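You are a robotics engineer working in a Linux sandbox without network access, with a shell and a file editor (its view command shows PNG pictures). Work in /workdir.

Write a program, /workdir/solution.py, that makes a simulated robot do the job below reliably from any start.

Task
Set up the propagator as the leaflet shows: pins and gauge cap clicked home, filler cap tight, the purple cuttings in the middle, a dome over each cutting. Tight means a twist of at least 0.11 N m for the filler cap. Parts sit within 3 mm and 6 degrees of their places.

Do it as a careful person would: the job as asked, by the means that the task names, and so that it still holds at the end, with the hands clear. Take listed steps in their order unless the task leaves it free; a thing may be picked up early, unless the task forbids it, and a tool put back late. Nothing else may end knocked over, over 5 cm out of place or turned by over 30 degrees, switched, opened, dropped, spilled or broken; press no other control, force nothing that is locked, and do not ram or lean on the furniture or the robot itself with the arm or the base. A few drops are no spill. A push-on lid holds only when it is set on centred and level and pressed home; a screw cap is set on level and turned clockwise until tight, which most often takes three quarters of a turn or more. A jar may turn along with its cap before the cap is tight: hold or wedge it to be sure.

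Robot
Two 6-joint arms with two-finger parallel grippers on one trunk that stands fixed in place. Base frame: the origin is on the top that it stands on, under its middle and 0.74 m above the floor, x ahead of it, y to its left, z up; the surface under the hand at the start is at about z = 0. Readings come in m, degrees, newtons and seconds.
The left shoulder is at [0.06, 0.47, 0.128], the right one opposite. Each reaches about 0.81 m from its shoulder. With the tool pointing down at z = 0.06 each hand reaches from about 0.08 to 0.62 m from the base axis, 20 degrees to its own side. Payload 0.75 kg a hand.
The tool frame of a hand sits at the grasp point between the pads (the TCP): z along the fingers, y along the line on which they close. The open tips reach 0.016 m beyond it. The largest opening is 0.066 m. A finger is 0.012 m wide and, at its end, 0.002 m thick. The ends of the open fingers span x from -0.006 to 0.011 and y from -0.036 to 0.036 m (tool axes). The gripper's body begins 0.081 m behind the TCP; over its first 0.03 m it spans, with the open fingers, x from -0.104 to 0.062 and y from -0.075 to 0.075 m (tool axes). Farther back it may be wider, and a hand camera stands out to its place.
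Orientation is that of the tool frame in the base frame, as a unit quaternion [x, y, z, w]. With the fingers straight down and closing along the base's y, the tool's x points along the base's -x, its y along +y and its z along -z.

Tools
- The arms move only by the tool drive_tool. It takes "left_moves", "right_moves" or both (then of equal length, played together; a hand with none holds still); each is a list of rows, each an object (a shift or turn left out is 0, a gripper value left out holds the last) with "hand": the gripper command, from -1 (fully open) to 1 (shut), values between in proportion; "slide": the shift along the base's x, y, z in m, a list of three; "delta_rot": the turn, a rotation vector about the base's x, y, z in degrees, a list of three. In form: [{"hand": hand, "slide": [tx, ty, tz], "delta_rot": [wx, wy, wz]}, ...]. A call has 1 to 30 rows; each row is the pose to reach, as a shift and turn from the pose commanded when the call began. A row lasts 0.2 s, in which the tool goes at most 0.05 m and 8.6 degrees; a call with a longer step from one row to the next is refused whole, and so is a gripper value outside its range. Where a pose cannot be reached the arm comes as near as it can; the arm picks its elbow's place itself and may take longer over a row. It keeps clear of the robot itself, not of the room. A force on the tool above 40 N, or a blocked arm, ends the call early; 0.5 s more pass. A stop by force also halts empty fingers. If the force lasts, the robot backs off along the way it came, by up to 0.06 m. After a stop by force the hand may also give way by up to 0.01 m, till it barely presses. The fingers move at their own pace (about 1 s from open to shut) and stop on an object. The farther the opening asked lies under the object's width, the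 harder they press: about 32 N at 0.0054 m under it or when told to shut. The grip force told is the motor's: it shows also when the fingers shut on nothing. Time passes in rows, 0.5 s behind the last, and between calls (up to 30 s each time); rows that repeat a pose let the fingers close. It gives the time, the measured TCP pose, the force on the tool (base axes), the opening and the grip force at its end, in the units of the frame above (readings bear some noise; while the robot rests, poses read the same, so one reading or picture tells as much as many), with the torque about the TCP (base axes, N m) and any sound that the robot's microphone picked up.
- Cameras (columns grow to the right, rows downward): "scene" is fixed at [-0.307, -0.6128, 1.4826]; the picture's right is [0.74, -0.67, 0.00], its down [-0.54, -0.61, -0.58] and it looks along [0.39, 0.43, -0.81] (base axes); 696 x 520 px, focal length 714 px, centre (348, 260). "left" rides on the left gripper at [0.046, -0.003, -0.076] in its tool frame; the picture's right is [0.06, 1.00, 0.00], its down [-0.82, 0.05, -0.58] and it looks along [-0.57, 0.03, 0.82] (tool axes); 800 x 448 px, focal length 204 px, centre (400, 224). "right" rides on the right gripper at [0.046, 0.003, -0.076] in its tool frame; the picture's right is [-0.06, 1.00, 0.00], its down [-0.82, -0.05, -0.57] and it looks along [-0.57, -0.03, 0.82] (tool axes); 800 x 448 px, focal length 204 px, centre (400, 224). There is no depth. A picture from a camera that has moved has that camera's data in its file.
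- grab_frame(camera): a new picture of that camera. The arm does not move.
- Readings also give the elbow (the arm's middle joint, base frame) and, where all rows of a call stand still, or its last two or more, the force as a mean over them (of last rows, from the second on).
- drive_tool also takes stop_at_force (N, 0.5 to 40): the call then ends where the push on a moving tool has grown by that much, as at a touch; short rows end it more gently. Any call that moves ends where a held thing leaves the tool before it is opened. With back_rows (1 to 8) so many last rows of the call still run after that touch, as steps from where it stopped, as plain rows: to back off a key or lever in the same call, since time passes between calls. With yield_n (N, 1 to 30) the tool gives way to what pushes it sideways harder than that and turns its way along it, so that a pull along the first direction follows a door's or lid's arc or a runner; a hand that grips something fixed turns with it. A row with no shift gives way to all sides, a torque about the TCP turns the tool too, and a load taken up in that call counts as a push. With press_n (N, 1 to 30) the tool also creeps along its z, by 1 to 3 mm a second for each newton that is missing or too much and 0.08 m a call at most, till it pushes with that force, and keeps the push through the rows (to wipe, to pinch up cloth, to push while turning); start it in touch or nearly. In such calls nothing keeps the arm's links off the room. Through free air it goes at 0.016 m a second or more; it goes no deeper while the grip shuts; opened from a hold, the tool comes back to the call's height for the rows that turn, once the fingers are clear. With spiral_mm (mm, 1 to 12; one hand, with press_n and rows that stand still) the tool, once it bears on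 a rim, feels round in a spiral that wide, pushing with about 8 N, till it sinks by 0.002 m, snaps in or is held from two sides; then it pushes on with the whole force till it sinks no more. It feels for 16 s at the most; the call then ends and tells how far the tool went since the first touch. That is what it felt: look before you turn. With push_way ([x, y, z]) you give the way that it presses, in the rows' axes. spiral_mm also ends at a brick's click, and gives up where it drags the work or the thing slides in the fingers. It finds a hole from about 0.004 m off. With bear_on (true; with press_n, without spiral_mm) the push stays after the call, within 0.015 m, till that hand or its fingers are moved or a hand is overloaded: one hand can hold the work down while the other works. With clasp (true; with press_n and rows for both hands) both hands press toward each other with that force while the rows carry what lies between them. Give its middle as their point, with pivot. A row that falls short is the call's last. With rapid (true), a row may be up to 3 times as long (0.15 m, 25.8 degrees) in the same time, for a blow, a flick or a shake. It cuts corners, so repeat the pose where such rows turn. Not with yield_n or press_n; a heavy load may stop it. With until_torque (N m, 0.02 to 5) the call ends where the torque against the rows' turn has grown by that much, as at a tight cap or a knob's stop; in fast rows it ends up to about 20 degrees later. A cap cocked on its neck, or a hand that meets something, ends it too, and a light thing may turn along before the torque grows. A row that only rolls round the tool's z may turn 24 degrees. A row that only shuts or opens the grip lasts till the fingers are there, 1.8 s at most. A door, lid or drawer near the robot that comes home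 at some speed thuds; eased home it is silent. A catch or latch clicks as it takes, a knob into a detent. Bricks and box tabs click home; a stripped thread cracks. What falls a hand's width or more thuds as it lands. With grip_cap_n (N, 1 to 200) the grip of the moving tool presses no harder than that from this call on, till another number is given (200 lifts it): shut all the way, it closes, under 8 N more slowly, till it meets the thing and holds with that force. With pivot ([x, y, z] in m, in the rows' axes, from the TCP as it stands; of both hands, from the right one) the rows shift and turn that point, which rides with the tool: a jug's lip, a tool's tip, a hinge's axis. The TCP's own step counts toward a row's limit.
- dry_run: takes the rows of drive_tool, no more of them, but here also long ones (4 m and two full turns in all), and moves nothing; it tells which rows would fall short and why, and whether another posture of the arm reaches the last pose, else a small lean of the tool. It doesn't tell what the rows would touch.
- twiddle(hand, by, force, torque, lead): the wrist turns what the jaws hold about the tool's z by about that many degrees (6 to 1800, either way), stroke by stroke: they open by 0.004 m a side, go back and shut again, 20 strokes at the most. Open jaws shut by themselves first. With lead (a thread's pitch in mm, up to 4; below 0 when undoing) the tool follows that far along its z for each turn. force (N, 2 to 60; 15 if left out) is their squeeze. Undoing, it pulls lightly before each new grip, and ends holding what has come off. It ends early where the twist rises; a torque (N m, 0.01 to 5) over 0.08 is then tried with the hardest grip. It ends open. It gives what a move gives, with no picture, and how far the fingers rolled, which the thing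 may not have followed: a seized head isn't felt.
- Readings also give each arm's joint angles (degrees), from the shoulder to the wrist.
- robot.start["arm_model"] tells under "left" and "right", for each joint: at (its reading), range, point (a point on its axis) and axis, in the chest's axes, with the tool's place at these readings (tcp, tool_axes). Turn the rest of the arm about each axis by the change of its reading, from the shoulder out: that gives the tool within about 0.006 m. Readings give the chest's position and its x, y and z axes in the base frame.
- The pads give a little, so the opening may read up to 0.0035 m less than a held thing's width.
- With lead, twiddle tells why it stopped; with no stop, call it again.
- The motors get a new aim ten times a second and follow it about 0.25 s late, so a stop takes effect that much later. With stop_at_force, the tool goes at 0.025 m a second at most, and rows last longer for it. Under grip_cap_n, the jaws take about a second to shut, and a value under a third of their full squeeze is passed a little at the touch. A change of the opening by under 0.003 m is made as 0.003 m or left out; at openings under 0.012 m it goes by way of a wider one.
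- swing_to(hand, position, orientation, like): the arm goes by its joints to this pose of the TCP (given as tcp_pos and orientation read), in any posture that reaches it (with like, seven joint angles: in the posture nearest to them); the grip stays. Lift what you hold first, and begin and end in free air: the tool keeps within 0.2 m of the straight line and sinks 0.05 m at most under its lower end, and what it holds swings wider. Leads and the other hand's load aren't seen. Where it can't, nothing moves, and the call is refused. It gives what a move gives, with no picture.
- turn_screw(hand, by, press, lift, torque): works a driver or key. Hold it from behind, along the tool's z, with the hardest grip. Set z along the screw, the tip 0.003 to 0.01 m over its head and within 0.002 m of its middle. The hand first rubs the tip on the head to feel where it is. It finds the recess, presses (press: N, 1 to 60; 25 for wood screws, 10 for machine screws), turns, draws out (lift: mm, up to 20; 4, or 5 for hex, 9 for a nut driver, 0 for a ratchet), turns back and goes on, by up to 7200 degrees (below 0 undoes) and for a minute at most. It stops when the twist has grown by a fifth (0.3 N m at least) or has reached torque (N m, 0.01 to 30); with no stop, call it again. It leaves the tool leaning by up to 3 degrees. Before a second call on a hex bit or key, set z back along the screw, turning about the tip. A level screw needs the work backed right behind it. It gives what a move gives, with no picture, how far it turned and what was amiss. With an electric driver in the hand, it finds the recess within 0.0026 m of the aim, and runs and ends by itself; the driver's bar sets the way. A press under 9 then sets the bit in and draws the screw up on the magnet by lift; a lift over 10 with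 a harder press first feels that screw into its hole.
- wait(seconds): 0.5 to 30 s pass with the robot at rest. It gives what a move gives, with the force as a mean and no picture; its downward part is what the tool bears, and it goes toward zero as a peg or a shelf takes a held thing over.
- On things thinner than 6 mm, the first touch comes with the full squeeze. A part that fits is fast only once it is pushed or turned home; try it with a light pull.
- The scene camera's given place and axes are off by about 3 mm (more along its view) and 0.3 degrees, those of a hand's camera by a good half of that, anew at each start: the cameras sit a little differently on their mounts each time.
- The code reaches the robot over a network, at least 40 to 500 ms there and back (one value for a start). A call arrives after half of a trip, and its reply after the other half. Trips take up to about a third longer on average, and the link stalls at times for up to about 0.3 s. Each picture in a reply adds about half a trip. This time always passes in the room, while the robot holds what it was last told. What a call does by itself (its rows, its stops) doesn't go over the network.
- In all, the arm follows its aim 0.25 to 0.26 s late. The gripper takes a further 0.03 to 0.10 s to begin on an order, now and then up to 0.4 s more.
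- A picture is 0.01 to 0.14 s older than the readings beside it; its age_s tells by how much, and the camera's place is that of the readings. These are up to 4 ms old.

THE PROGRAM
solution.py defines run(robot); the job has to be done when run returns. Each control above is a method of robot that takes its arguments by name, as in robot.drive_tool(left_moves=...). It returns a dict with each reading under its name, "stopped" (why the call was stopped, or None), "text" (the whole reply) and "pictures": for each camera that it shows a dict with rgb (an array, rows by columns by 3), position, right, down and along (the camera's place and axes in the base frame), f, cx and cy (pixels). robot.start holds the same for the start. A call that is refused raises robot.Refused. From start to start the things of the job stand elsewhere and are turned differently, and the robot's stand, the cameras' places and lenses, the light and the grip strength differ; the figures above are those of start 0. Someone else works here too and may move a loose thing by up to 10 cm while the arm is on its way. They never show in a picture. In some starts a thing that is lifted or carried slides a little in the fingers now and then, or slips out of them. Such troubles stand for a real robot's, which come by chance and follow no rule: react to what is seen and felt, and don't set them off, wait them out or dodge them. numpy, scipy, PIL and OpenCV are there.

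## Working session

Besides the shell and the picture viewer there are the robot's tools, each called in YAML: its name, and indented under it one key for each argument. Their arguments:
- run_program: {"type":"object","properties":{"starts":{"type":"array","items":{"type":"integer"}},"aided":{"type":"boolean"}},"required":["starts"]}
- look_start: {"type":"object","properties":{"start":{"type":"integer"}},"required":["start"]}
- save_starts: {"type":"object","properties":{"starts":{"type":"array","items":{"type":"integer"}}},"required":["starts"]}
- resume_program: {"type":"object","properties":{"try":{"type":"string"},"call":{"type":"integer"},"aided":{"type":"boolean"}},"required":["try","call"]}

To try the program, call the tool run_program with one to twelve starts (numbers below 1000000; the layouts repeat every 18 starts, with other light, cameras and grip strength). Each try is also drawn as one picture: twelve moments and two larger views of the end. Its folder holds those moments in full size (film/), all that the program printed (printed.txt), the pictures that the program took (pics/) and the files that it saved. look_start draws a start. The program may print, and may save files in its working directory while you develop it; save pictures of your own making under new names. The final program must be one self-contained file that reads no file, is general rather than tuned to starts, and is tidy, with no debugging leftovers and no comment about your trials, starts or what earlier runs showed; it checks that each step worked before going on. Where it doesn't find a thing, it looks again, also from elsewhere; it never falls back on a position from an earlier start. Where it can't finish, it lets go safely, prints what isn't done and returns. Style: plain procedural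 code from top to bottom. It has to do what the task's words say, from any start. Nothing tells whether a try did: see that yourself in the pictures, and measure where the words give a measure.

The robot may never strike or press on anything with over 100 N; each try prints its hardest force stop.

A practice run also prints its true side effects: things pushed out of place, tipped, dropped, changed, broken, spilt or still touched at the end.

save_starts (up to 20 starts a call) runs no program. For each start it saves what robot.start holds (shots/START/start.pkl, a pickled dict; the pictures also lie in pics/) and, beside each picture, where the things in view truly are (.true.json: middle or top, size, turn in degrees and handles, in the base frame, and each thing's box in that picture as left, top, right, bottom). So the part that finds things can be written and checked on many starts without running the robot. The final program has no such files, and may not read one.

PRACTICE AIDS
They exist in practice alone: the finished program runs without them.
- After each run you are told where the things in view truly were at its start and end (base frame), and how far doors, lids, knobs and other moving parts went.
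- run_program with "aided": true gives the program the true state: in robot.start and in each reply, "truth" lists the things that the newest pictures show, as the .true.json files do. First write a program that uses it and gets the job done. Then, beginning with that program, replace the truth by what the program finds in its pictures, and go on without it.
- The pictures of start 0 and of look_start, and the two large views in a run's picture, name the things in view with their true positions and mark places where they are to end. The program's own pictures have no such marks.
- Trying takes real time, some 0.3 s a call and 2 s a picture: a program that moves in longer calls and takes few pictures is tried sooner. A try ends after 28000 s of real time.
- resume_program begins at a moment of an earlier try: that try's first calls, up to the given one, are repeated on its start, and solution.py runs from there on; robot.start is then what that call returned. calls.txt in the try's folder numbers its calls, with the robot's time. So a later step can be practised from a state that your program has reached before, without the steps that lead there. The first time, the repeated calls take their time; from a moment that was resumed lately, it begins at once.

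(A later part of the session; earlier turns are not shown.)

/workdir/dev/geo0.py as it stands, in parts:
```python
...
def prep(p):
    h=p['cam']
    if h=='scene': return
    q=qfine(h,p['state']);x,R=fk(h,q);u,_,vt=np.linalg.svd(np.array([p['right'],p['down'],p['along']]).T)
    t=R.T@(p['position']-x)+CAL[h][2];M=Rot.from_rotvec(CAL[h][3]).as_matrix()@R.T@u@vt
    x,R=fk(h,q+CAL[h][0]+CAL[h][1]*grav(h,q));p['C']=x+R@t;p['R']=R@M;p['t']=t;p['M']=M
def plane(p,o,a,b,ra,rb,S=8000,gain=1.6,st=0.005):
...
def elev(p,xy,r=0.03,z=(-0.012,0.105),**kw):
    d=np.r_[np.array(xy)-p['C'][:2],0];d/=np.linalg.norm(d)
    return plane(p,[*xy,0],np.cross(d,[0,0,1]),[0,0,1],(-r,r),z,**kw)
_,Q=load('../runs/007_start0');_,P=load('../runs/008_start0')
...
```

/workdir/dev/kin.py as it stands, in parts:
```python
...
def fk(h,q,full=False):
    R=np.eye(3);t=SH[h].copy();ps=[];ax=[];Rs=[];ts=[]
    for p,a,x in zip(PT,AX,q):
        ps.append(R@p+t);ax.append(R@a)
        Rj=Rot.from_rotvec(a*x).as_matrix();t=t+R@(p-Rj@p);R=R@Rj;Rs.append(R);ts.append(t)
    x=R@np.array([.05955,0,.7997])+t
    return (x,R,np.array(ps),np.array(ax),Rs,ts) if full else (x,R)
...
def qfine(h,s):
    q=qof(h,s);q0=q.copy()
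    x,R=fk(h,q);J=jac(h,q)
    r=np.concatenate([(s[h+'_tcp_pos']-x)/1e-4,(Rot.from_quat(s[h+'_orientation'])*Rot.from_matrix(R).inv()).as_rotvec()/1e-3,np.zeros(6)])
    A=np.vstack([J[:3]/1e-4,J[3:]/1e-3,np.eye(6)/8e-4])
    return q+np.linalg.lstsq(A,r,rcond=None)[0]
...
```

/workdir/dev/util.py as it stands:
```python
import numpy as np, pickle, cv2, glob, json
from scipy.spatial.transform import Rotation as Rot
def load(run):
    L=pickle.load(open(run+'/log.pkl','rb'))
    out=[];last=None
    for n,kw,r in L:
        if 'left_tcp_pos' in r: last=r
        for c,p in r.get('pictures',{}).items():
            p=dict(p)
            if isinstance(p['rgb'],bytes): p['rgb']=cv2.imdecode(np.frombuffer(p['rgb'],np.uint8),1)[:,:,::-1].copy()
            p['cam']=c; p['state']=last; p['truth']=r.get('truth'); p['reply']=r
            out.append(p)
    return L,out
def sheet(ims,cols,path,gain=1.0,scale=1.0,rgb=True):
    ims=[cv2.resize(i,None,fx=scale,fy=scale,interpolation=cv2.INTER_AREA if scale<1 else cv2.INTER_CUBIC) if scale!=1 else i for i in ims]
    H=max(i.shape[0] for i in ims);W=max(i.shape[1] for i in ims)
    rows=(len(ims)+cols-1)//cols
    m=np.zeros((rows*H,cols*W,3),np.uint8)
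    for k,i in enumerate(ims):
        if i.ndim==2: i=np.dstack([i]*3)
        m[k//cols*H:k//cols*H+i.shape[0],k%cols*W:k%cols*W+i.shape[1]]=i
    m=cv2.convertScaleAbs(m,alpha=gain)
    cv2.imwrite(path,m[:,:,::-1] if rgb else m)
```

View /workdir/v/a.png

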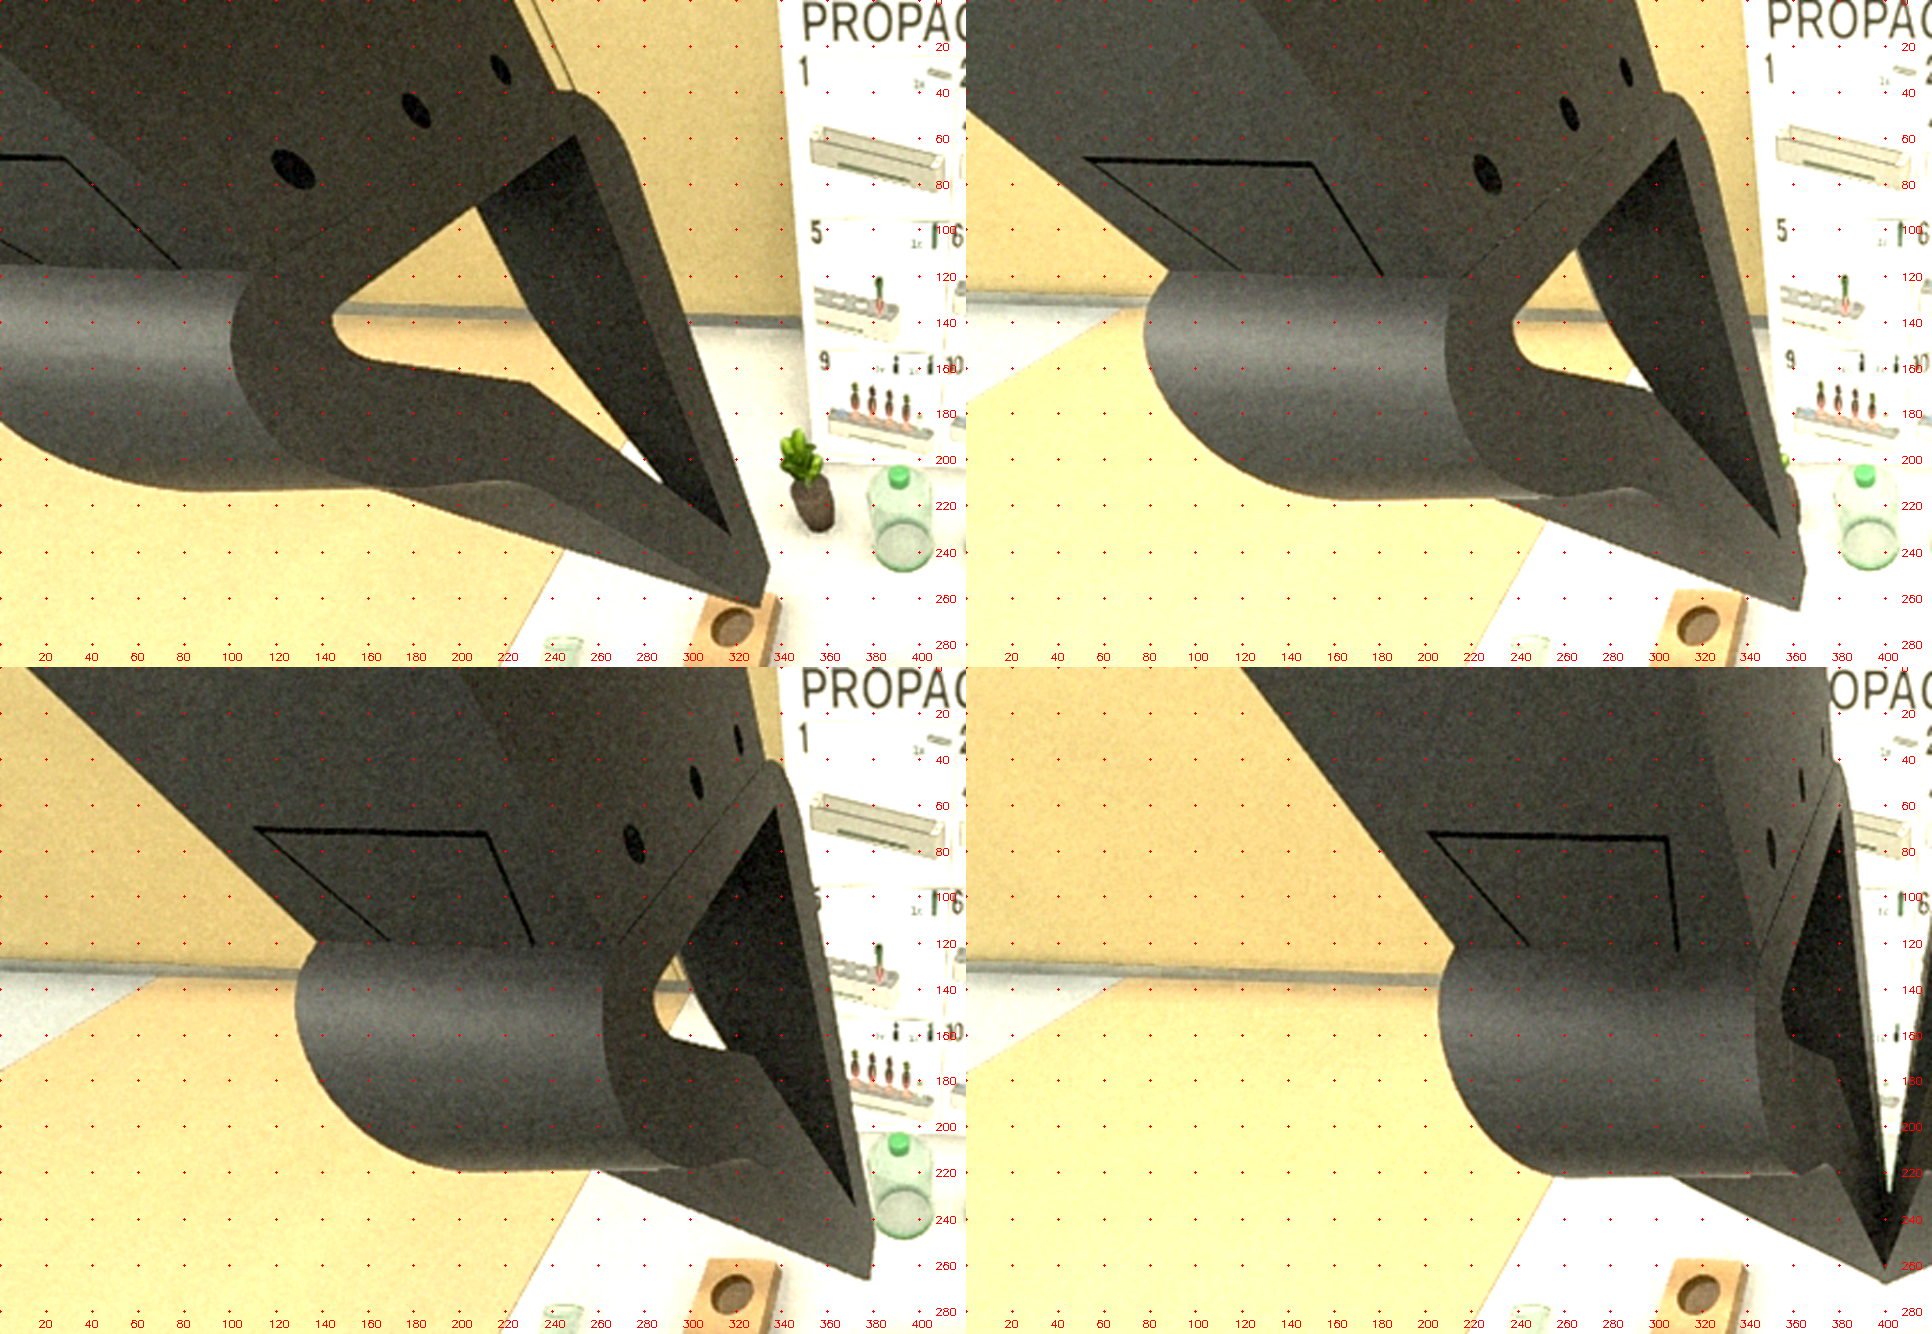

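```bash
cd /workdir/dev; cat > fing.py <<'EOF'
from geo0 import *
p=Q[8]
Wd=dict(A=.0659,B=.0351,C=.0199,D=0.)
off=dict(A=(0,0),B=(966,0),C=(0,667),D=(966,667))
def ray(k,s):
    u=800-(s[0]-off[k][0])/2.3;v=448-(s[1]-off[k][1])/2.3
    d=p['M']@[(u-400)/p['f'],(v-224)/p['f'],1];return p['t']-[0,Wd[k]/2,0],d/np.linalg.norm(d)
def tri(**o):
    A=0;b=0
    for k,s in o.items():
        c,d=ray(k,s);N=np.eye(3)-np.outer(d,d);A=A+N;b=b+N@c
    return np.linalg.solve(A,b)*1e3
for n,o in dict(tiplow=dict(A=(760,607),B=(1799,611),C=(870,1281)),tipup=dict(A=(769,567),B=(1806,571),C=(875,1240)),inner=dict(A=(632,158),B=(1712,158),C=(800,825)),round=dict(A=(572,91),B=(1672,92),C=(772,760)),
  base=dict(A=(514,0),B=(1635,0),C=(747,667)),cyltop=dict(B=(1170,270),C=(318,941),D=(1455,947)),cylleft=dict(B=(1143,330),C=(295,1000),D=(1438,1008)),cylmid=dict(B=(1200,440),C=(345,1110),D=(1475,1117)),cylbot=dict(B=(1350,499),C=(480,1170),D=(1570,1177)),
  win1=dict(A=(731,537),B=(1779,538),C=(855,1207)),win2=dict(A=(577,138),B=(1676,138),C=(776,807)),knee=dict(A=(520,482),B=(1635,489),C=(755,1160)),low=dict(A=(375,489),B=(1495,499),C=(593,1170),D=(1672,1177)),outer=dict(C=(28,667),D=(1245,672))).items(): print(n,tri(**o).round(1))
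for s in range(0,18,2):
    d=pickle.load(open(f'../shots/{s}/start.pkl','rb'));o=[]
    for h in ('left','right'):
        c=d['pictures'][h];x,R=fk(h,qfine(h,d));g=c['rgb'].astype(float).mean(2)
        o+=[(R.T@(c['position']-x)*1e3).round(1),Rot.from_matrix(R.T@np.array([c['right'],c['down'],c['along']]).T).as_rotvec(degrees=True).round(1),np.argmax(g[420,400:]<45)+400,400-np.argmax(g[420,400::-1]<45)]
    print(*o)
EOF
python3 fing.py
```

```text
tiplow [ 8.   0.3 15.6]
tipup [-0.6  0.  14. ]
inner [-27.2   7.7 -51.3]
round [-21.3   7.9 -59.3]
base [-18.6   7.8 -66.7]
cyltop [ 20.9  23.9 -60.9]
cylleft [ 24.7  23.7 -59.5]
cylmid [ 28.3  23.1 -54.4]
cylbot [ 26.6  22.7 -46.1]
win1 [ 1.7  2.2 -2.3]
win2 [-17.3   7.3 -56.2]
knee [ 19.8   5.  -40. ]
low [ 21.1  19.7 -39. ]
outer [ 21.9  22.7 -71.8]
[ 46.5  -3.9 -75.8] [-28.2 -26.4  83.6] 559 213 [ 46.4   2.5 -76.5] [-26.9 -28.5  90.3] 588 243
[ 46.5  -3.9 -75.7] [-28.1 -26.4  83.6] 561 388 [ 46.3   2.7 -76.4] [-26.9 -28.6  90.2] 585 233
[ 46.6  -4.  -75.8] [-28.1 -26.5  83.5] 561 397 [ 46.3   2.6 -76.5] [-26.9 -28.6  90.2] 596 240
[ 46.7  -3.9 -75.8] [-28.1 -26.5  83.5] 570 213 [ 46.3   2.7 -76.7] [-26.9 -28.5  90.2] 418 245
[ 46.4  -4.  -75.8] [-28.1 -26.4  83.6] 531 216 [ 46.4   2.7 -76.2] [-26.8 -28.5  90.2] 588 242
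[ 46.6  -3.8 -75.7] [-28.1 -26.4  83.6] 563 215 [ 46.7   2.6 -76.6] [-26.9 -28.6  90.2] 579 336
[ 46.7  -3.8 -75.9] [-28.2 -26.4  83.6] 570 214 [ 46.4   2.2 -76.5] [-26.9 -28.6  90.2] 591 238
[ 46.7  -3.7 -75.7] [-28.1 -26.4  83.5] 567 216 [ 46.1   2.4 -76.6] [-26.9 -28.5  90.2] 539 244
[ 46.6  -3.8 -75.5] [-28.1 -26.5  83.6] 530 385 [ 46.4   2.5 -76.4] [-26.8 -28.7  90.3] 494 247
```

```bash
cd /workdir/dev
python3 -c "
from geo0 import *
X=[1,0,0];Y=[0,1,0]
f=lambda p,c,z,r=.04,g=1.6:plane(p,[*c,z],X,Y,(-r,r),(-r,r),5500,g)
sheet([f(Q[9],(.345,.555),.011),f(Q[12],(.345,.555),.011),f(Q[14],(.275,.505),.015),elev(Q[15],(.275,.505),.04,(-.02,.06),S=5500),f(P[11],(.125,-.135),.008),f(P[13],(.125,-.135),.008),f(P[9],(.15,-.075),.008),f(P[10],(.15,-.075),.008)],4,'../v/a.png')
_,Z=load('../runs/003_start0')
for p in Z: prep(p)
sheet([plane(Z[22],[.29,.43,.02],X,Y,(-.16,.16),(-.05,.05),4000,st=.01),plane(Z[42],[.3,-.13,.028],X,Y,(-.16,.16),(-.05,.05),4000,1,st=.01)],1,'../v/b.png')
"
```

```text
(no output)
```

View /workdir/v/a.png

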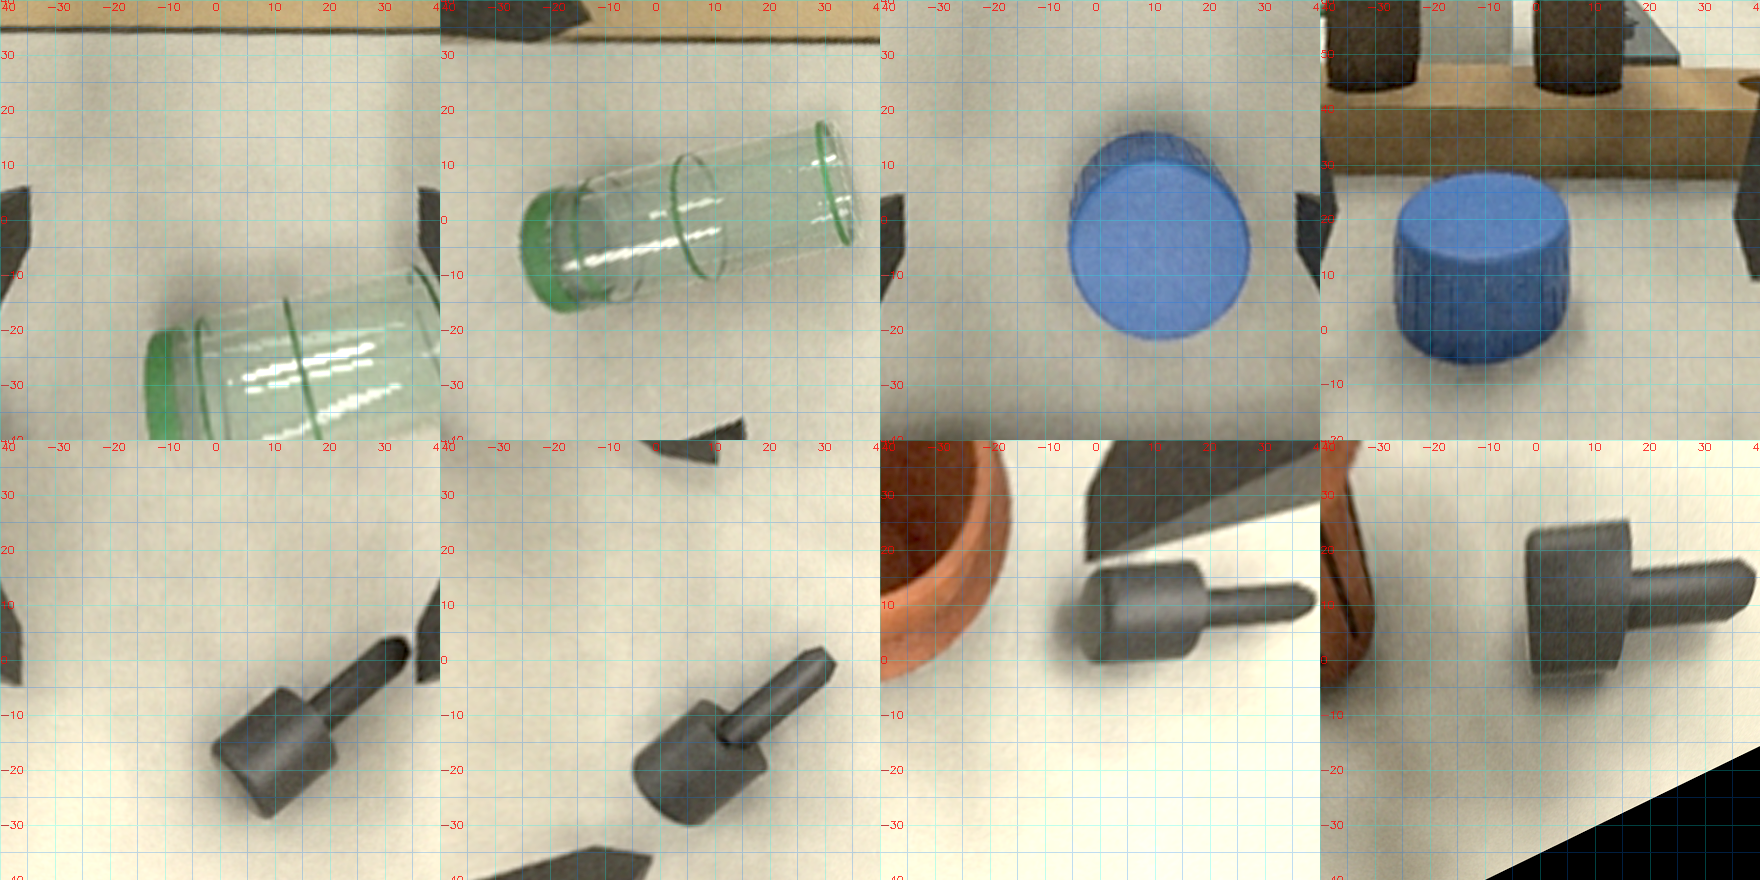

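View /workdir/v/b.png

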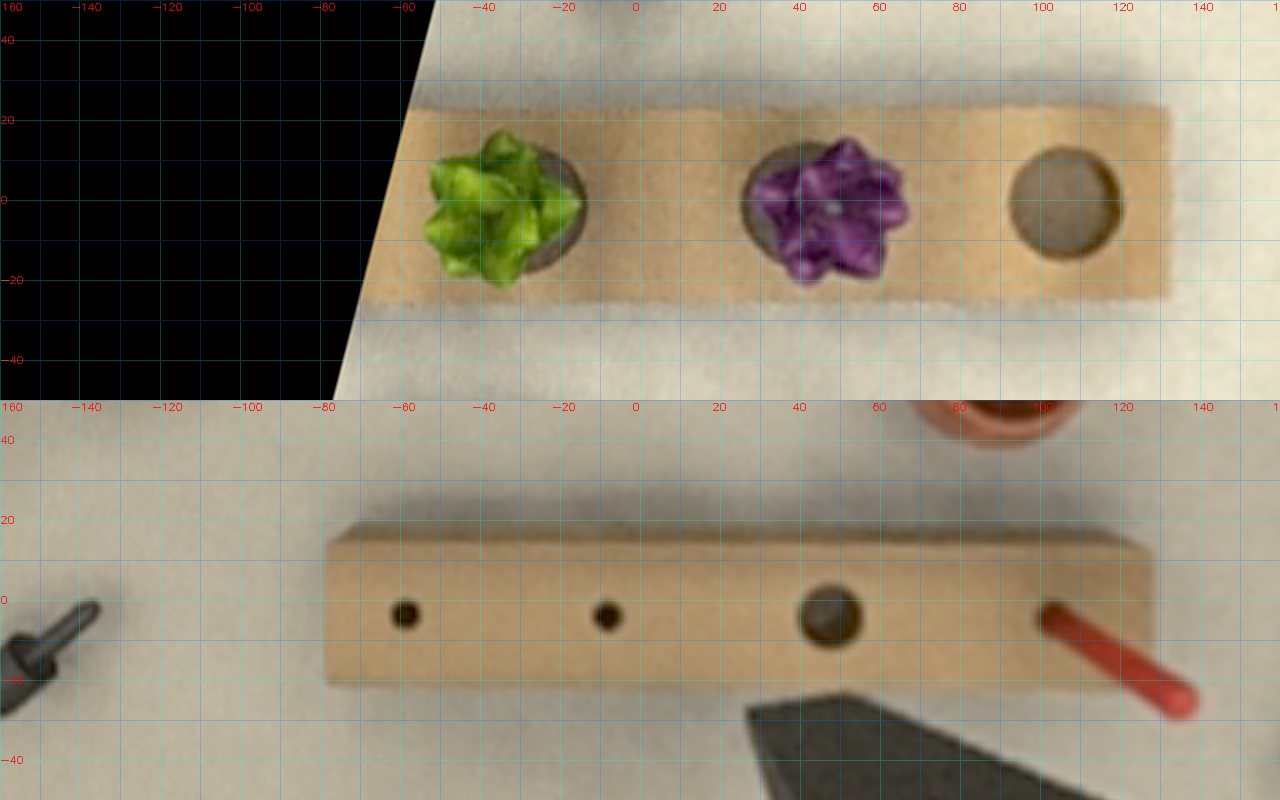

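```bash
cd /workdir; ls; ls dev runs; wc -l dev/*.py
```

```text
dev
pics
runs
shots
solution.py
start0
v
dev:
base0.py
ctl0.py
fing.py
fit1.py
fr.py
fr2.py
fr3.py
geo0.py
kin.py
kin0.py
plot.py
sfm.py
util.py

runs:
002_start0
003_start0
003_start3
004_start0
004_start3
005_start0
006_start0
007_start0
008_start0
   34 dev/base0.py
   84 dev/ctl0.py
   21 dev/fing.py
   37 dev/fit1.py
   20 dev/fr.py
   16 dev/fr2.py
   33 dev/fr3.py
   26 dev/geo0.py
   31 dev/kin.py
   30 dev/kin0.py
   22 dev/plot.py
   81 dev/sfm.py
   23 dev/util.py
  458 total
```

```bash
cd /workdir; cat dev/kin.py dev/ctl0.py dev/util.py dev/plot.py dev/geo0.py
```

```text
import numpy as np
from scipy.spatial.transform import Rotation as Rot
PT=np.array([[0,0,0],[0,0,0],[.05955,0,.3],[.05955,0,.5],[.05955,0,.6],[.05955,0,.7]])
AX=np.array([[0,0,1.],[0,1,0],[0,1,0],[0,0,1],[0,1,0],[0,0,1]])
SG={'left':np.array([-1,1,1,-1,1,-1]),'right':np.ones(6)}
SH={'left':np.array([.06,.47,.128]),'right':np.array([.06,-.47,.128])}
def fk(h,q,full=False):
    R=np.eye(3);t=SH[h].copy();ps=[];ax=[];Rs=[];ts=[]
    for p,a,x in zip(PT,AX,q):
        ps.append(R@p+t);ax.append(R@a)
        Rj=Rot.from_rotvec(a*x).as_matrix();t=t+R@(p-Rj@p);R=R@Rj;Rs.append(R);ts.append(t)
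    x=R@np.array([.05955,0,.7997])+t
    return (x,R,np.array(ps),np.array(ax),Rs,ts) if full else (x,R)
def qof(h,s):
    return np.radians(np.array(s[h+'_joint angles'])[[0,1,3,4,5,6]])*SG[h]
def jac(h,q):
    x,R,ps,ax,_,_=fk(h,q,True)
    return np.vstack([np.cross(ax,x-ps).T,ax.T])
def qfine(h,s):
    q=qof(h,s);q0=q.copy()
    x,R=fk(h,q);J=jac(h,q)
    r=np.concatenate([(s[h+'_tcp_pos']-x)/1e-4,(Rot.from_quat(s[h+'_orientation'])*Rot.from_matrix(R).inv()).as_rotvec()/1e-3,np.zeros(6)])
    A=np.vstack([J[:3]/1e-4,J[3:]/1e-3,np.eye(6)/8e-4])
    return q+np.linalg.lstsq(A,r,rcond=None)[0]
COM=[(0,[0,0,0]),(0.79,[.02,0,.19]),(0.32,[.05955,0,.405]),(0.41,[.05955,0,.55]),(0.115,[.05955,0,.65]),(0.65,[.045,0,.705])]
def grav(h,q):
    x,R,ps,ax,Rs,ts=fk(h,q,True);tau=np.zeros(6)
    for k,(m,c) in enumerate(COM):
        c=Rs[k]@np.array(c)+ts[k]
        for j in range(k+1): tau[j]+=ax[j]@np.cross(c-ps[j],[0,0,-9.81*m])
    return tau
import numpy as np, cv2, pickle
from scipy.spatial.transform import Rotation as Rot
LOG=[]; OUT=[]
def say(*a): OUT.append(' '.join(str(np.round(x,4)) if isinstance(x,(np.ndarray,float)) else str(x) for x in a))
def dump():
    for n,kw,r in LOG:
        for c,p in r.get('pictures',{}).items():
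            if isinstance(p['rgb'],np.ndarray): p['rgb']=cv2.imencode('.png',p['rgb'][:,:,::-1])[1].tobytes()
    pickle.dump(LOG,open('log.pkl','wb')); open('out.txt','w').write('\n'.join(OUT)+'\n')
W={}
def call(name,**kw):
    r=getattr(W['robot'],name)(**kw)
    LOG.append((name,kw,{k:(v if k!='pictures' else {c:dict(p) for c,p in v.items()}) for k,v in r.items()}))
    if 'time' in r: W['last']=r
    if r.get('truth'): W['truth']=r['truth']
    extra=[l for l in r['text'].split('\n') if not l.startswith(('time','left_','right_','chest','left joints','right joints','taken'))]
    if extra: say('   [%d %s]'%(len(LOG)-1,name),extra)
    return r
def ori(yaw,pitch=0.0,roll=0.0):
    return (Rot.from_euler('z',yaw,degrees=True)*Rot.from_euler('x',roll,degrees=True)*Rot.from_euler('y',180-pitch,degrees=True)).as_matrix()
def ik(h,p,R):
    w=p-0.1997*R[:,2]-SH[h];q0=np.arctan2(w[1],w[0]);r=np.hypot(w[0],w[1]);D=np.hypot(r,w[2]);L1=np.hypot(.05955,.3)
    if D>0.603: raise ValueError('reach %.3f'%D)
    phi=np.arctan2(r,w[2]);q1=phi-np.arccos((L1**2+D*D-.09)/(2*L1*D))-np.arctan2(.05955,.3);f=phi+np.arccos((.09+D*D-L1**2)/(.6*D))
    M=Rot.from_euler('ZY',[q0,f]).as_matrix().T@R
    q3=np.arctan2(M[1,2],M[0,2]);q4=np.arccos(M[2,2]);q5=np.arctan2(M[2,1],-M[2,0])
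    return np.array([q0,q1,f-q1,q3,q4,q5])
CAL={'left':(np.radians([-0.09,-0.6,-0.48,-0.68,-0.2,0.18]),np.radians([0,.01,.1,-.12,-.17,-.09])),'right':(np.radians([-0.62,-0.76,0.06,1.05,0.97,1.01]),np.radians([0,.03,.05,.04,-.4,-.08]))}
def err(h,q): return CAL[h][0]+CAL[h][1]*grav(h,q)
def qnow(h):
    q=qfine(h,W['last']);return q+err(h,q)
def now(h): return fk(h,qnow(h))
def band(h,q):
    g=grav(h,q)
    return np.radians([0,.16+.172*g[1],.1*g[2],.7*g[3],.7*g[4],0]),np.radians([.12,.4+.109*abs(g[1]),.3,.14,.22,.15])
CMD={};BIAS={}
def sync(h,p=None,R=None):
    if p is None: p,R=now(h)
    q=ik(h,np.array(p),R);q=q-err(h,q);q=q-band(h,q)[0];x,M=fk(h,q)
    call('swing_to',hand=h,position=x.tolist(),orientation=Rot.from_matrix(M).as_quat().tolist())
    CMD[h]=(x,M);BIAS[h]=np.zeros(6)
def drive(h,p,R=None,step=0.025,hand=None,learn=True,**kw):
    p0,R0=now(h);p=np.array(p,float);R=R0 if R is None else R
    rv=Rot.from_matrix(R@R0.T).as_rotvec()
    n=int(np.ceil(max(np.linalg.norm(p-p0)/step,np.linalg.norm(rv)/0.09,1e-3)))
    ts=np.arange(1,n+1)/n
    if n>1: ts=np.r_[ts[:-1],1-.45/n,1-.12/n,1]
    qs=[qfine(h,W['last'])];poses=[];s=np.zeros(6)
    for t in ts:
        q=ik(h,p0+t*(p-p0),Rot.from_rotvec(rv*t).as_matrix()@R0);q=q-err(h,q)
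        s=np.clip(s+(q-qs[-1])/np.radians(.1),-1,1);qs.append(q)
        b,d=band(h,q);poses.append(fk(h,q-b+d*s-BIAS[h]))
    poses.append(poses[-1])
    fine=[];x0,M0=CMD[h]
    for x,M in poses:
        v=Rot.from_matrix(M@M0.T).as_rotvec();k=int(max(np.linalg.norm(x-x0)/.045,np.linalg.norm(v)/.14))+1
        fine+=[(x0+(x-x0)*i/k,Rot.from_rotvec(v*i/k).as_matrix()@M0) for i in range(1,k+1)];x0,M0=x,M
    poses=fine
    while poses:
        x0,M0=CMD[h]
        rows=[dict(slide=(x-x0).tolist(),delta_rot=Rot.from_matrix(M@M0.T).as_rotvec(degrees=True).tolist()) for x,M in poses[:30]]
        if hand is not None:
            for r in rows: r['hand']=hand
        r=call('drive_tool',**{h+'_moves':rows},**kw);CMD[h]=poses[:30][-1];poses=poses[30:]
        if r['stopped']: say('STOP',r['stopped']);break
    e=qfine(h,r)-qs[-1]
    if learn: BIAS[h]+=0.4*np.clip(e,-.01,.01)
    return now(h)[0]-p
def go(h,p,R=None,tol=0.001,tries=5,**kw):
    R=now(h)[1] if R is None else R;es=[]
    for i in range(tries):
        e=drive(h,p,R,**kw);es.append((e*1e3).round(1).tolist())
        if np.linalg.norm(e*[1,1,.6])<tol: break
    say('go',h,np.array(p),es)
def grip(h,w,**kw):
    r=call('drive_tool',**{h+'_moves':[dict(hand=float(np.clip(1-2*w/0.066,-1,1)))]*2},**kw)
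    say('grip',w,r[h+'_width'],r[h+'_grip_force']);return r
def snap(c): return call('grab_frame',camera=c)['pictures'][c]
def run(robot):
    W['robot']=robot;W['last']=robot.start;LOG.append(('start',{},dict(robot.start)))
    try: main()
    except Exception:
        import traceback; say(traceback.format_exc()); print(traceback.format_exc()[-300:])
    dump()
import numpy as np, pickle, cv2, glob, json
from scipy.spatial.transform import Rotation as Rot
def load(run):
    L=pickle.load(open(run+'/log.pkl','rb'))
    out=[];last=None
    for n,kw,r in L:
        if 'left_tcp_pos' in r: last=r
        for c,p in r.get('pictures',{}).items():
            p=dict(p)
            if isinstance(p['rgb'],bytes): p['rgb']=cv2.imdecode(np.frombuffer(p['rgb'],np.uint8),1)[:,:,::-1].copy()
            p['cam']=c; p['state']=last; p['truth']=r.get('truth'); p['reply']=r
            out.append(p)
    return L,out
def sheet(ims,cols,path,gain=1.0,scale=1.0,rgb=True):
    ims=[cv2.resize(i,None,fx=scale,fy=scale,interpolation=cv2.INTER_AREA if scale<1 else cv2.INTER_CUBIC) if scale!=1 else i for i in ims]
    H=max(i.shape[0] for i in ims);W=max(i.shape[1] for i in ims)
    rows=(len(ims)+cols-1)//cols
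    m=np.zeros((rows*H,cols*W,3),np.uint8)
    for k,i in enumerate(ims):
        if i.ndim==2: i=np.dstack([i]*3)
        m[k//cols*H:k//cols*H+i.shape[0],k%cols*W:k%cols*W+i.shape[1]]=i
    m=cv2.convertScaleAbs(m,alpha=gain)
    cv2.imwrite(path,m[:,:,::-1] if rgb else m)
import numpy as np, cv2
COL=[(200,60,0),(0,0,220),(0,150,0),(180,0,180),(0,140,220),(120,120,0),(0,0,0)]
def panel(series,title='',w=330,h=260,line=False,xr=None,yr=None):
    im=np.full((h,w,3),255,np.uint8)
    X=np.concatenate([np.asarray(s[0],float) for s in series]);Y=np.concatenate([np.asarray(s[1],float) for s in series])
    x0,x1=xr or (X.min(),X.max()+1e-9);y0,y1=yr or (Y.min(),Y.max()+1e-9)
    f=lambda x,y:(int(45+(x-x0)/(x1-x0)*(w-55)),int(h-20-(y-y0)/(y1-y0)*(h-40)))
    for t in np.linspace(0,1,5):
        y=y0+t*(y1-y0);x=x0+t*(x1-x0)
        cv2.line(im,f(x0,y),f(x1,y),(225,225,225));cv2.line(im,f(x,y0),f(x,y1),(225,225,225))
        cv2.putText(im,'%.3g'%y,(0,f(x0,y)[1]+4),0,.35,(0,0,0));cv2.putText(im,'%.3g'%x,(f(x,y0)[0]-14,h-5),0,.35,(0,0,0))
    if y0<0<y1: cv2.line(im,f(x0,0),f(x1,0),(150,150,150))
    for k,s in enumerate(series):
        p=[f(a,b) for a,b in zip(s[0],s[1])]
        for i,q in enumerate(p):
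            cv2.circle(im,q,2,COL[k%7],-1)
            if line and i: cv2.line(im,p[i-1],q,COL[k%7])
    cv2.putText(im,title,(50,12),0,.42,(0,0,0))
    return im
def grid(ps,cols,path):
    while len(ps)%cols: ps.append(ps[0]*0+255)
    cv2.imwrite(path,np.vstack([np.hstack(ps[i:i+cols]) for i in range(0,len(ps),cols)]))
from util import *; from kin import *
np.set_printoptions(suppress=True,linewidth=200,precision=4)
CAL={'left':(np.radians([-0.09,-0.6,-0.48,-0.68,-0.2,0.18]),np.radians([0,.01,.1,-.12,-.17,-.09]),np.array([-0.71,1.07,0.58])/1e3,np.radians([-0.08,0.17,-0.01])),'right':(np.radians([-0.62,-0.76,0.06,1.05,0.97,1.01]),np.radians([0,.03,.05,.04,-.4,-.08]),np.array([1.3,-0.66,-1.27])/1e3,np.radians([0.04,-0.12,0.01]))}
def prep(p):
    h=p['cam']
    if h=='scene': return
    q=qfine(h,p['state']);x,R=fk(h,q);u,_,vt=np.linalg.svd(np.array([p['right'],p['down'],p['along']]).T)
    t=R.T@(p['position']-x)+CAL[h][2];M=Rot.from_rotvec(CAL[h][3]).as_matrix()@R.T@u@vt
    x,R=fk(h,q+CAL[h][0]+CAL[h][1]*grav(h,q));p['C']=x+R@t;p['R']=R@M;p['t']=t;p['M']=M
def plane(p,o,a,b,ra,rb,S=8000,gain=1.6,st=0.005):
    K=np.array([[p['f'],0,p['cx']-.5],[0,p['f'],p['cy']-.5],[0,0,1]]);o=np.array(o,float);a=np.array(a,float);b=np.array(b,float)
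    H=K@p['R'].T@np.column_stack([a/S,-b/S,o+a*ra[0]+b*rb[1]-p['C']])
    w=cv2.warpPerspective(p['rgb'],H,(int((ra[1]-ra[0])*S),int((rb[1]-rb[0])*S)),flags=cv2.INTER_CUBIC|cv2.WARP_INVERSE_MAP)
    w=(255*np.clip(w/255*gain,0,1)**0.7).astype(np.uint8);g=w.copy()
    for k in range(int(np.ceil(ra[0]/st)),int(ra[1]/st)+1):
        u=int((k*st-ra[0])*S);cv2.line(g,(u,0),(u,2000),(0,255,255) if k%2==0 else (0,120,255))
        if k%2==0: cv2.putText(w,'%d'%round(k*st*1e3),(u-8,10),0,.35,(255,0,0))
    for k in range(int(np.ceil(rb[0]/st)),int(rb[1]/st)+1):
        v=int((rb[1]-k*st)*S);cv2.line(g,(0,v),(4000,v),(0,255,255) if k%2==0 else (0,120,255))
        if k%2==0: cv2.putText(w,'%d'%round(k*st*1e3),(0,v+3),0,.35,(255,0,0))
    return cv2.addWeighted(w,.75,g,.25,0)
def elev(p,xy,r=0.03,z=(-0.012,0.105),**kw):
    d=np.r_[np.array(xy)-p['C'][:2],0];d/=np.linalg.norm(d)
    return plane(p,[*xy,0],np.cross(d,[0,0,1]),[0,0,1],(-r,r),z,**kw)
_,Q=load('../runs/007_start0');_,P=load('../runs/008_start0')
for p in P+Q: prep(p)
```

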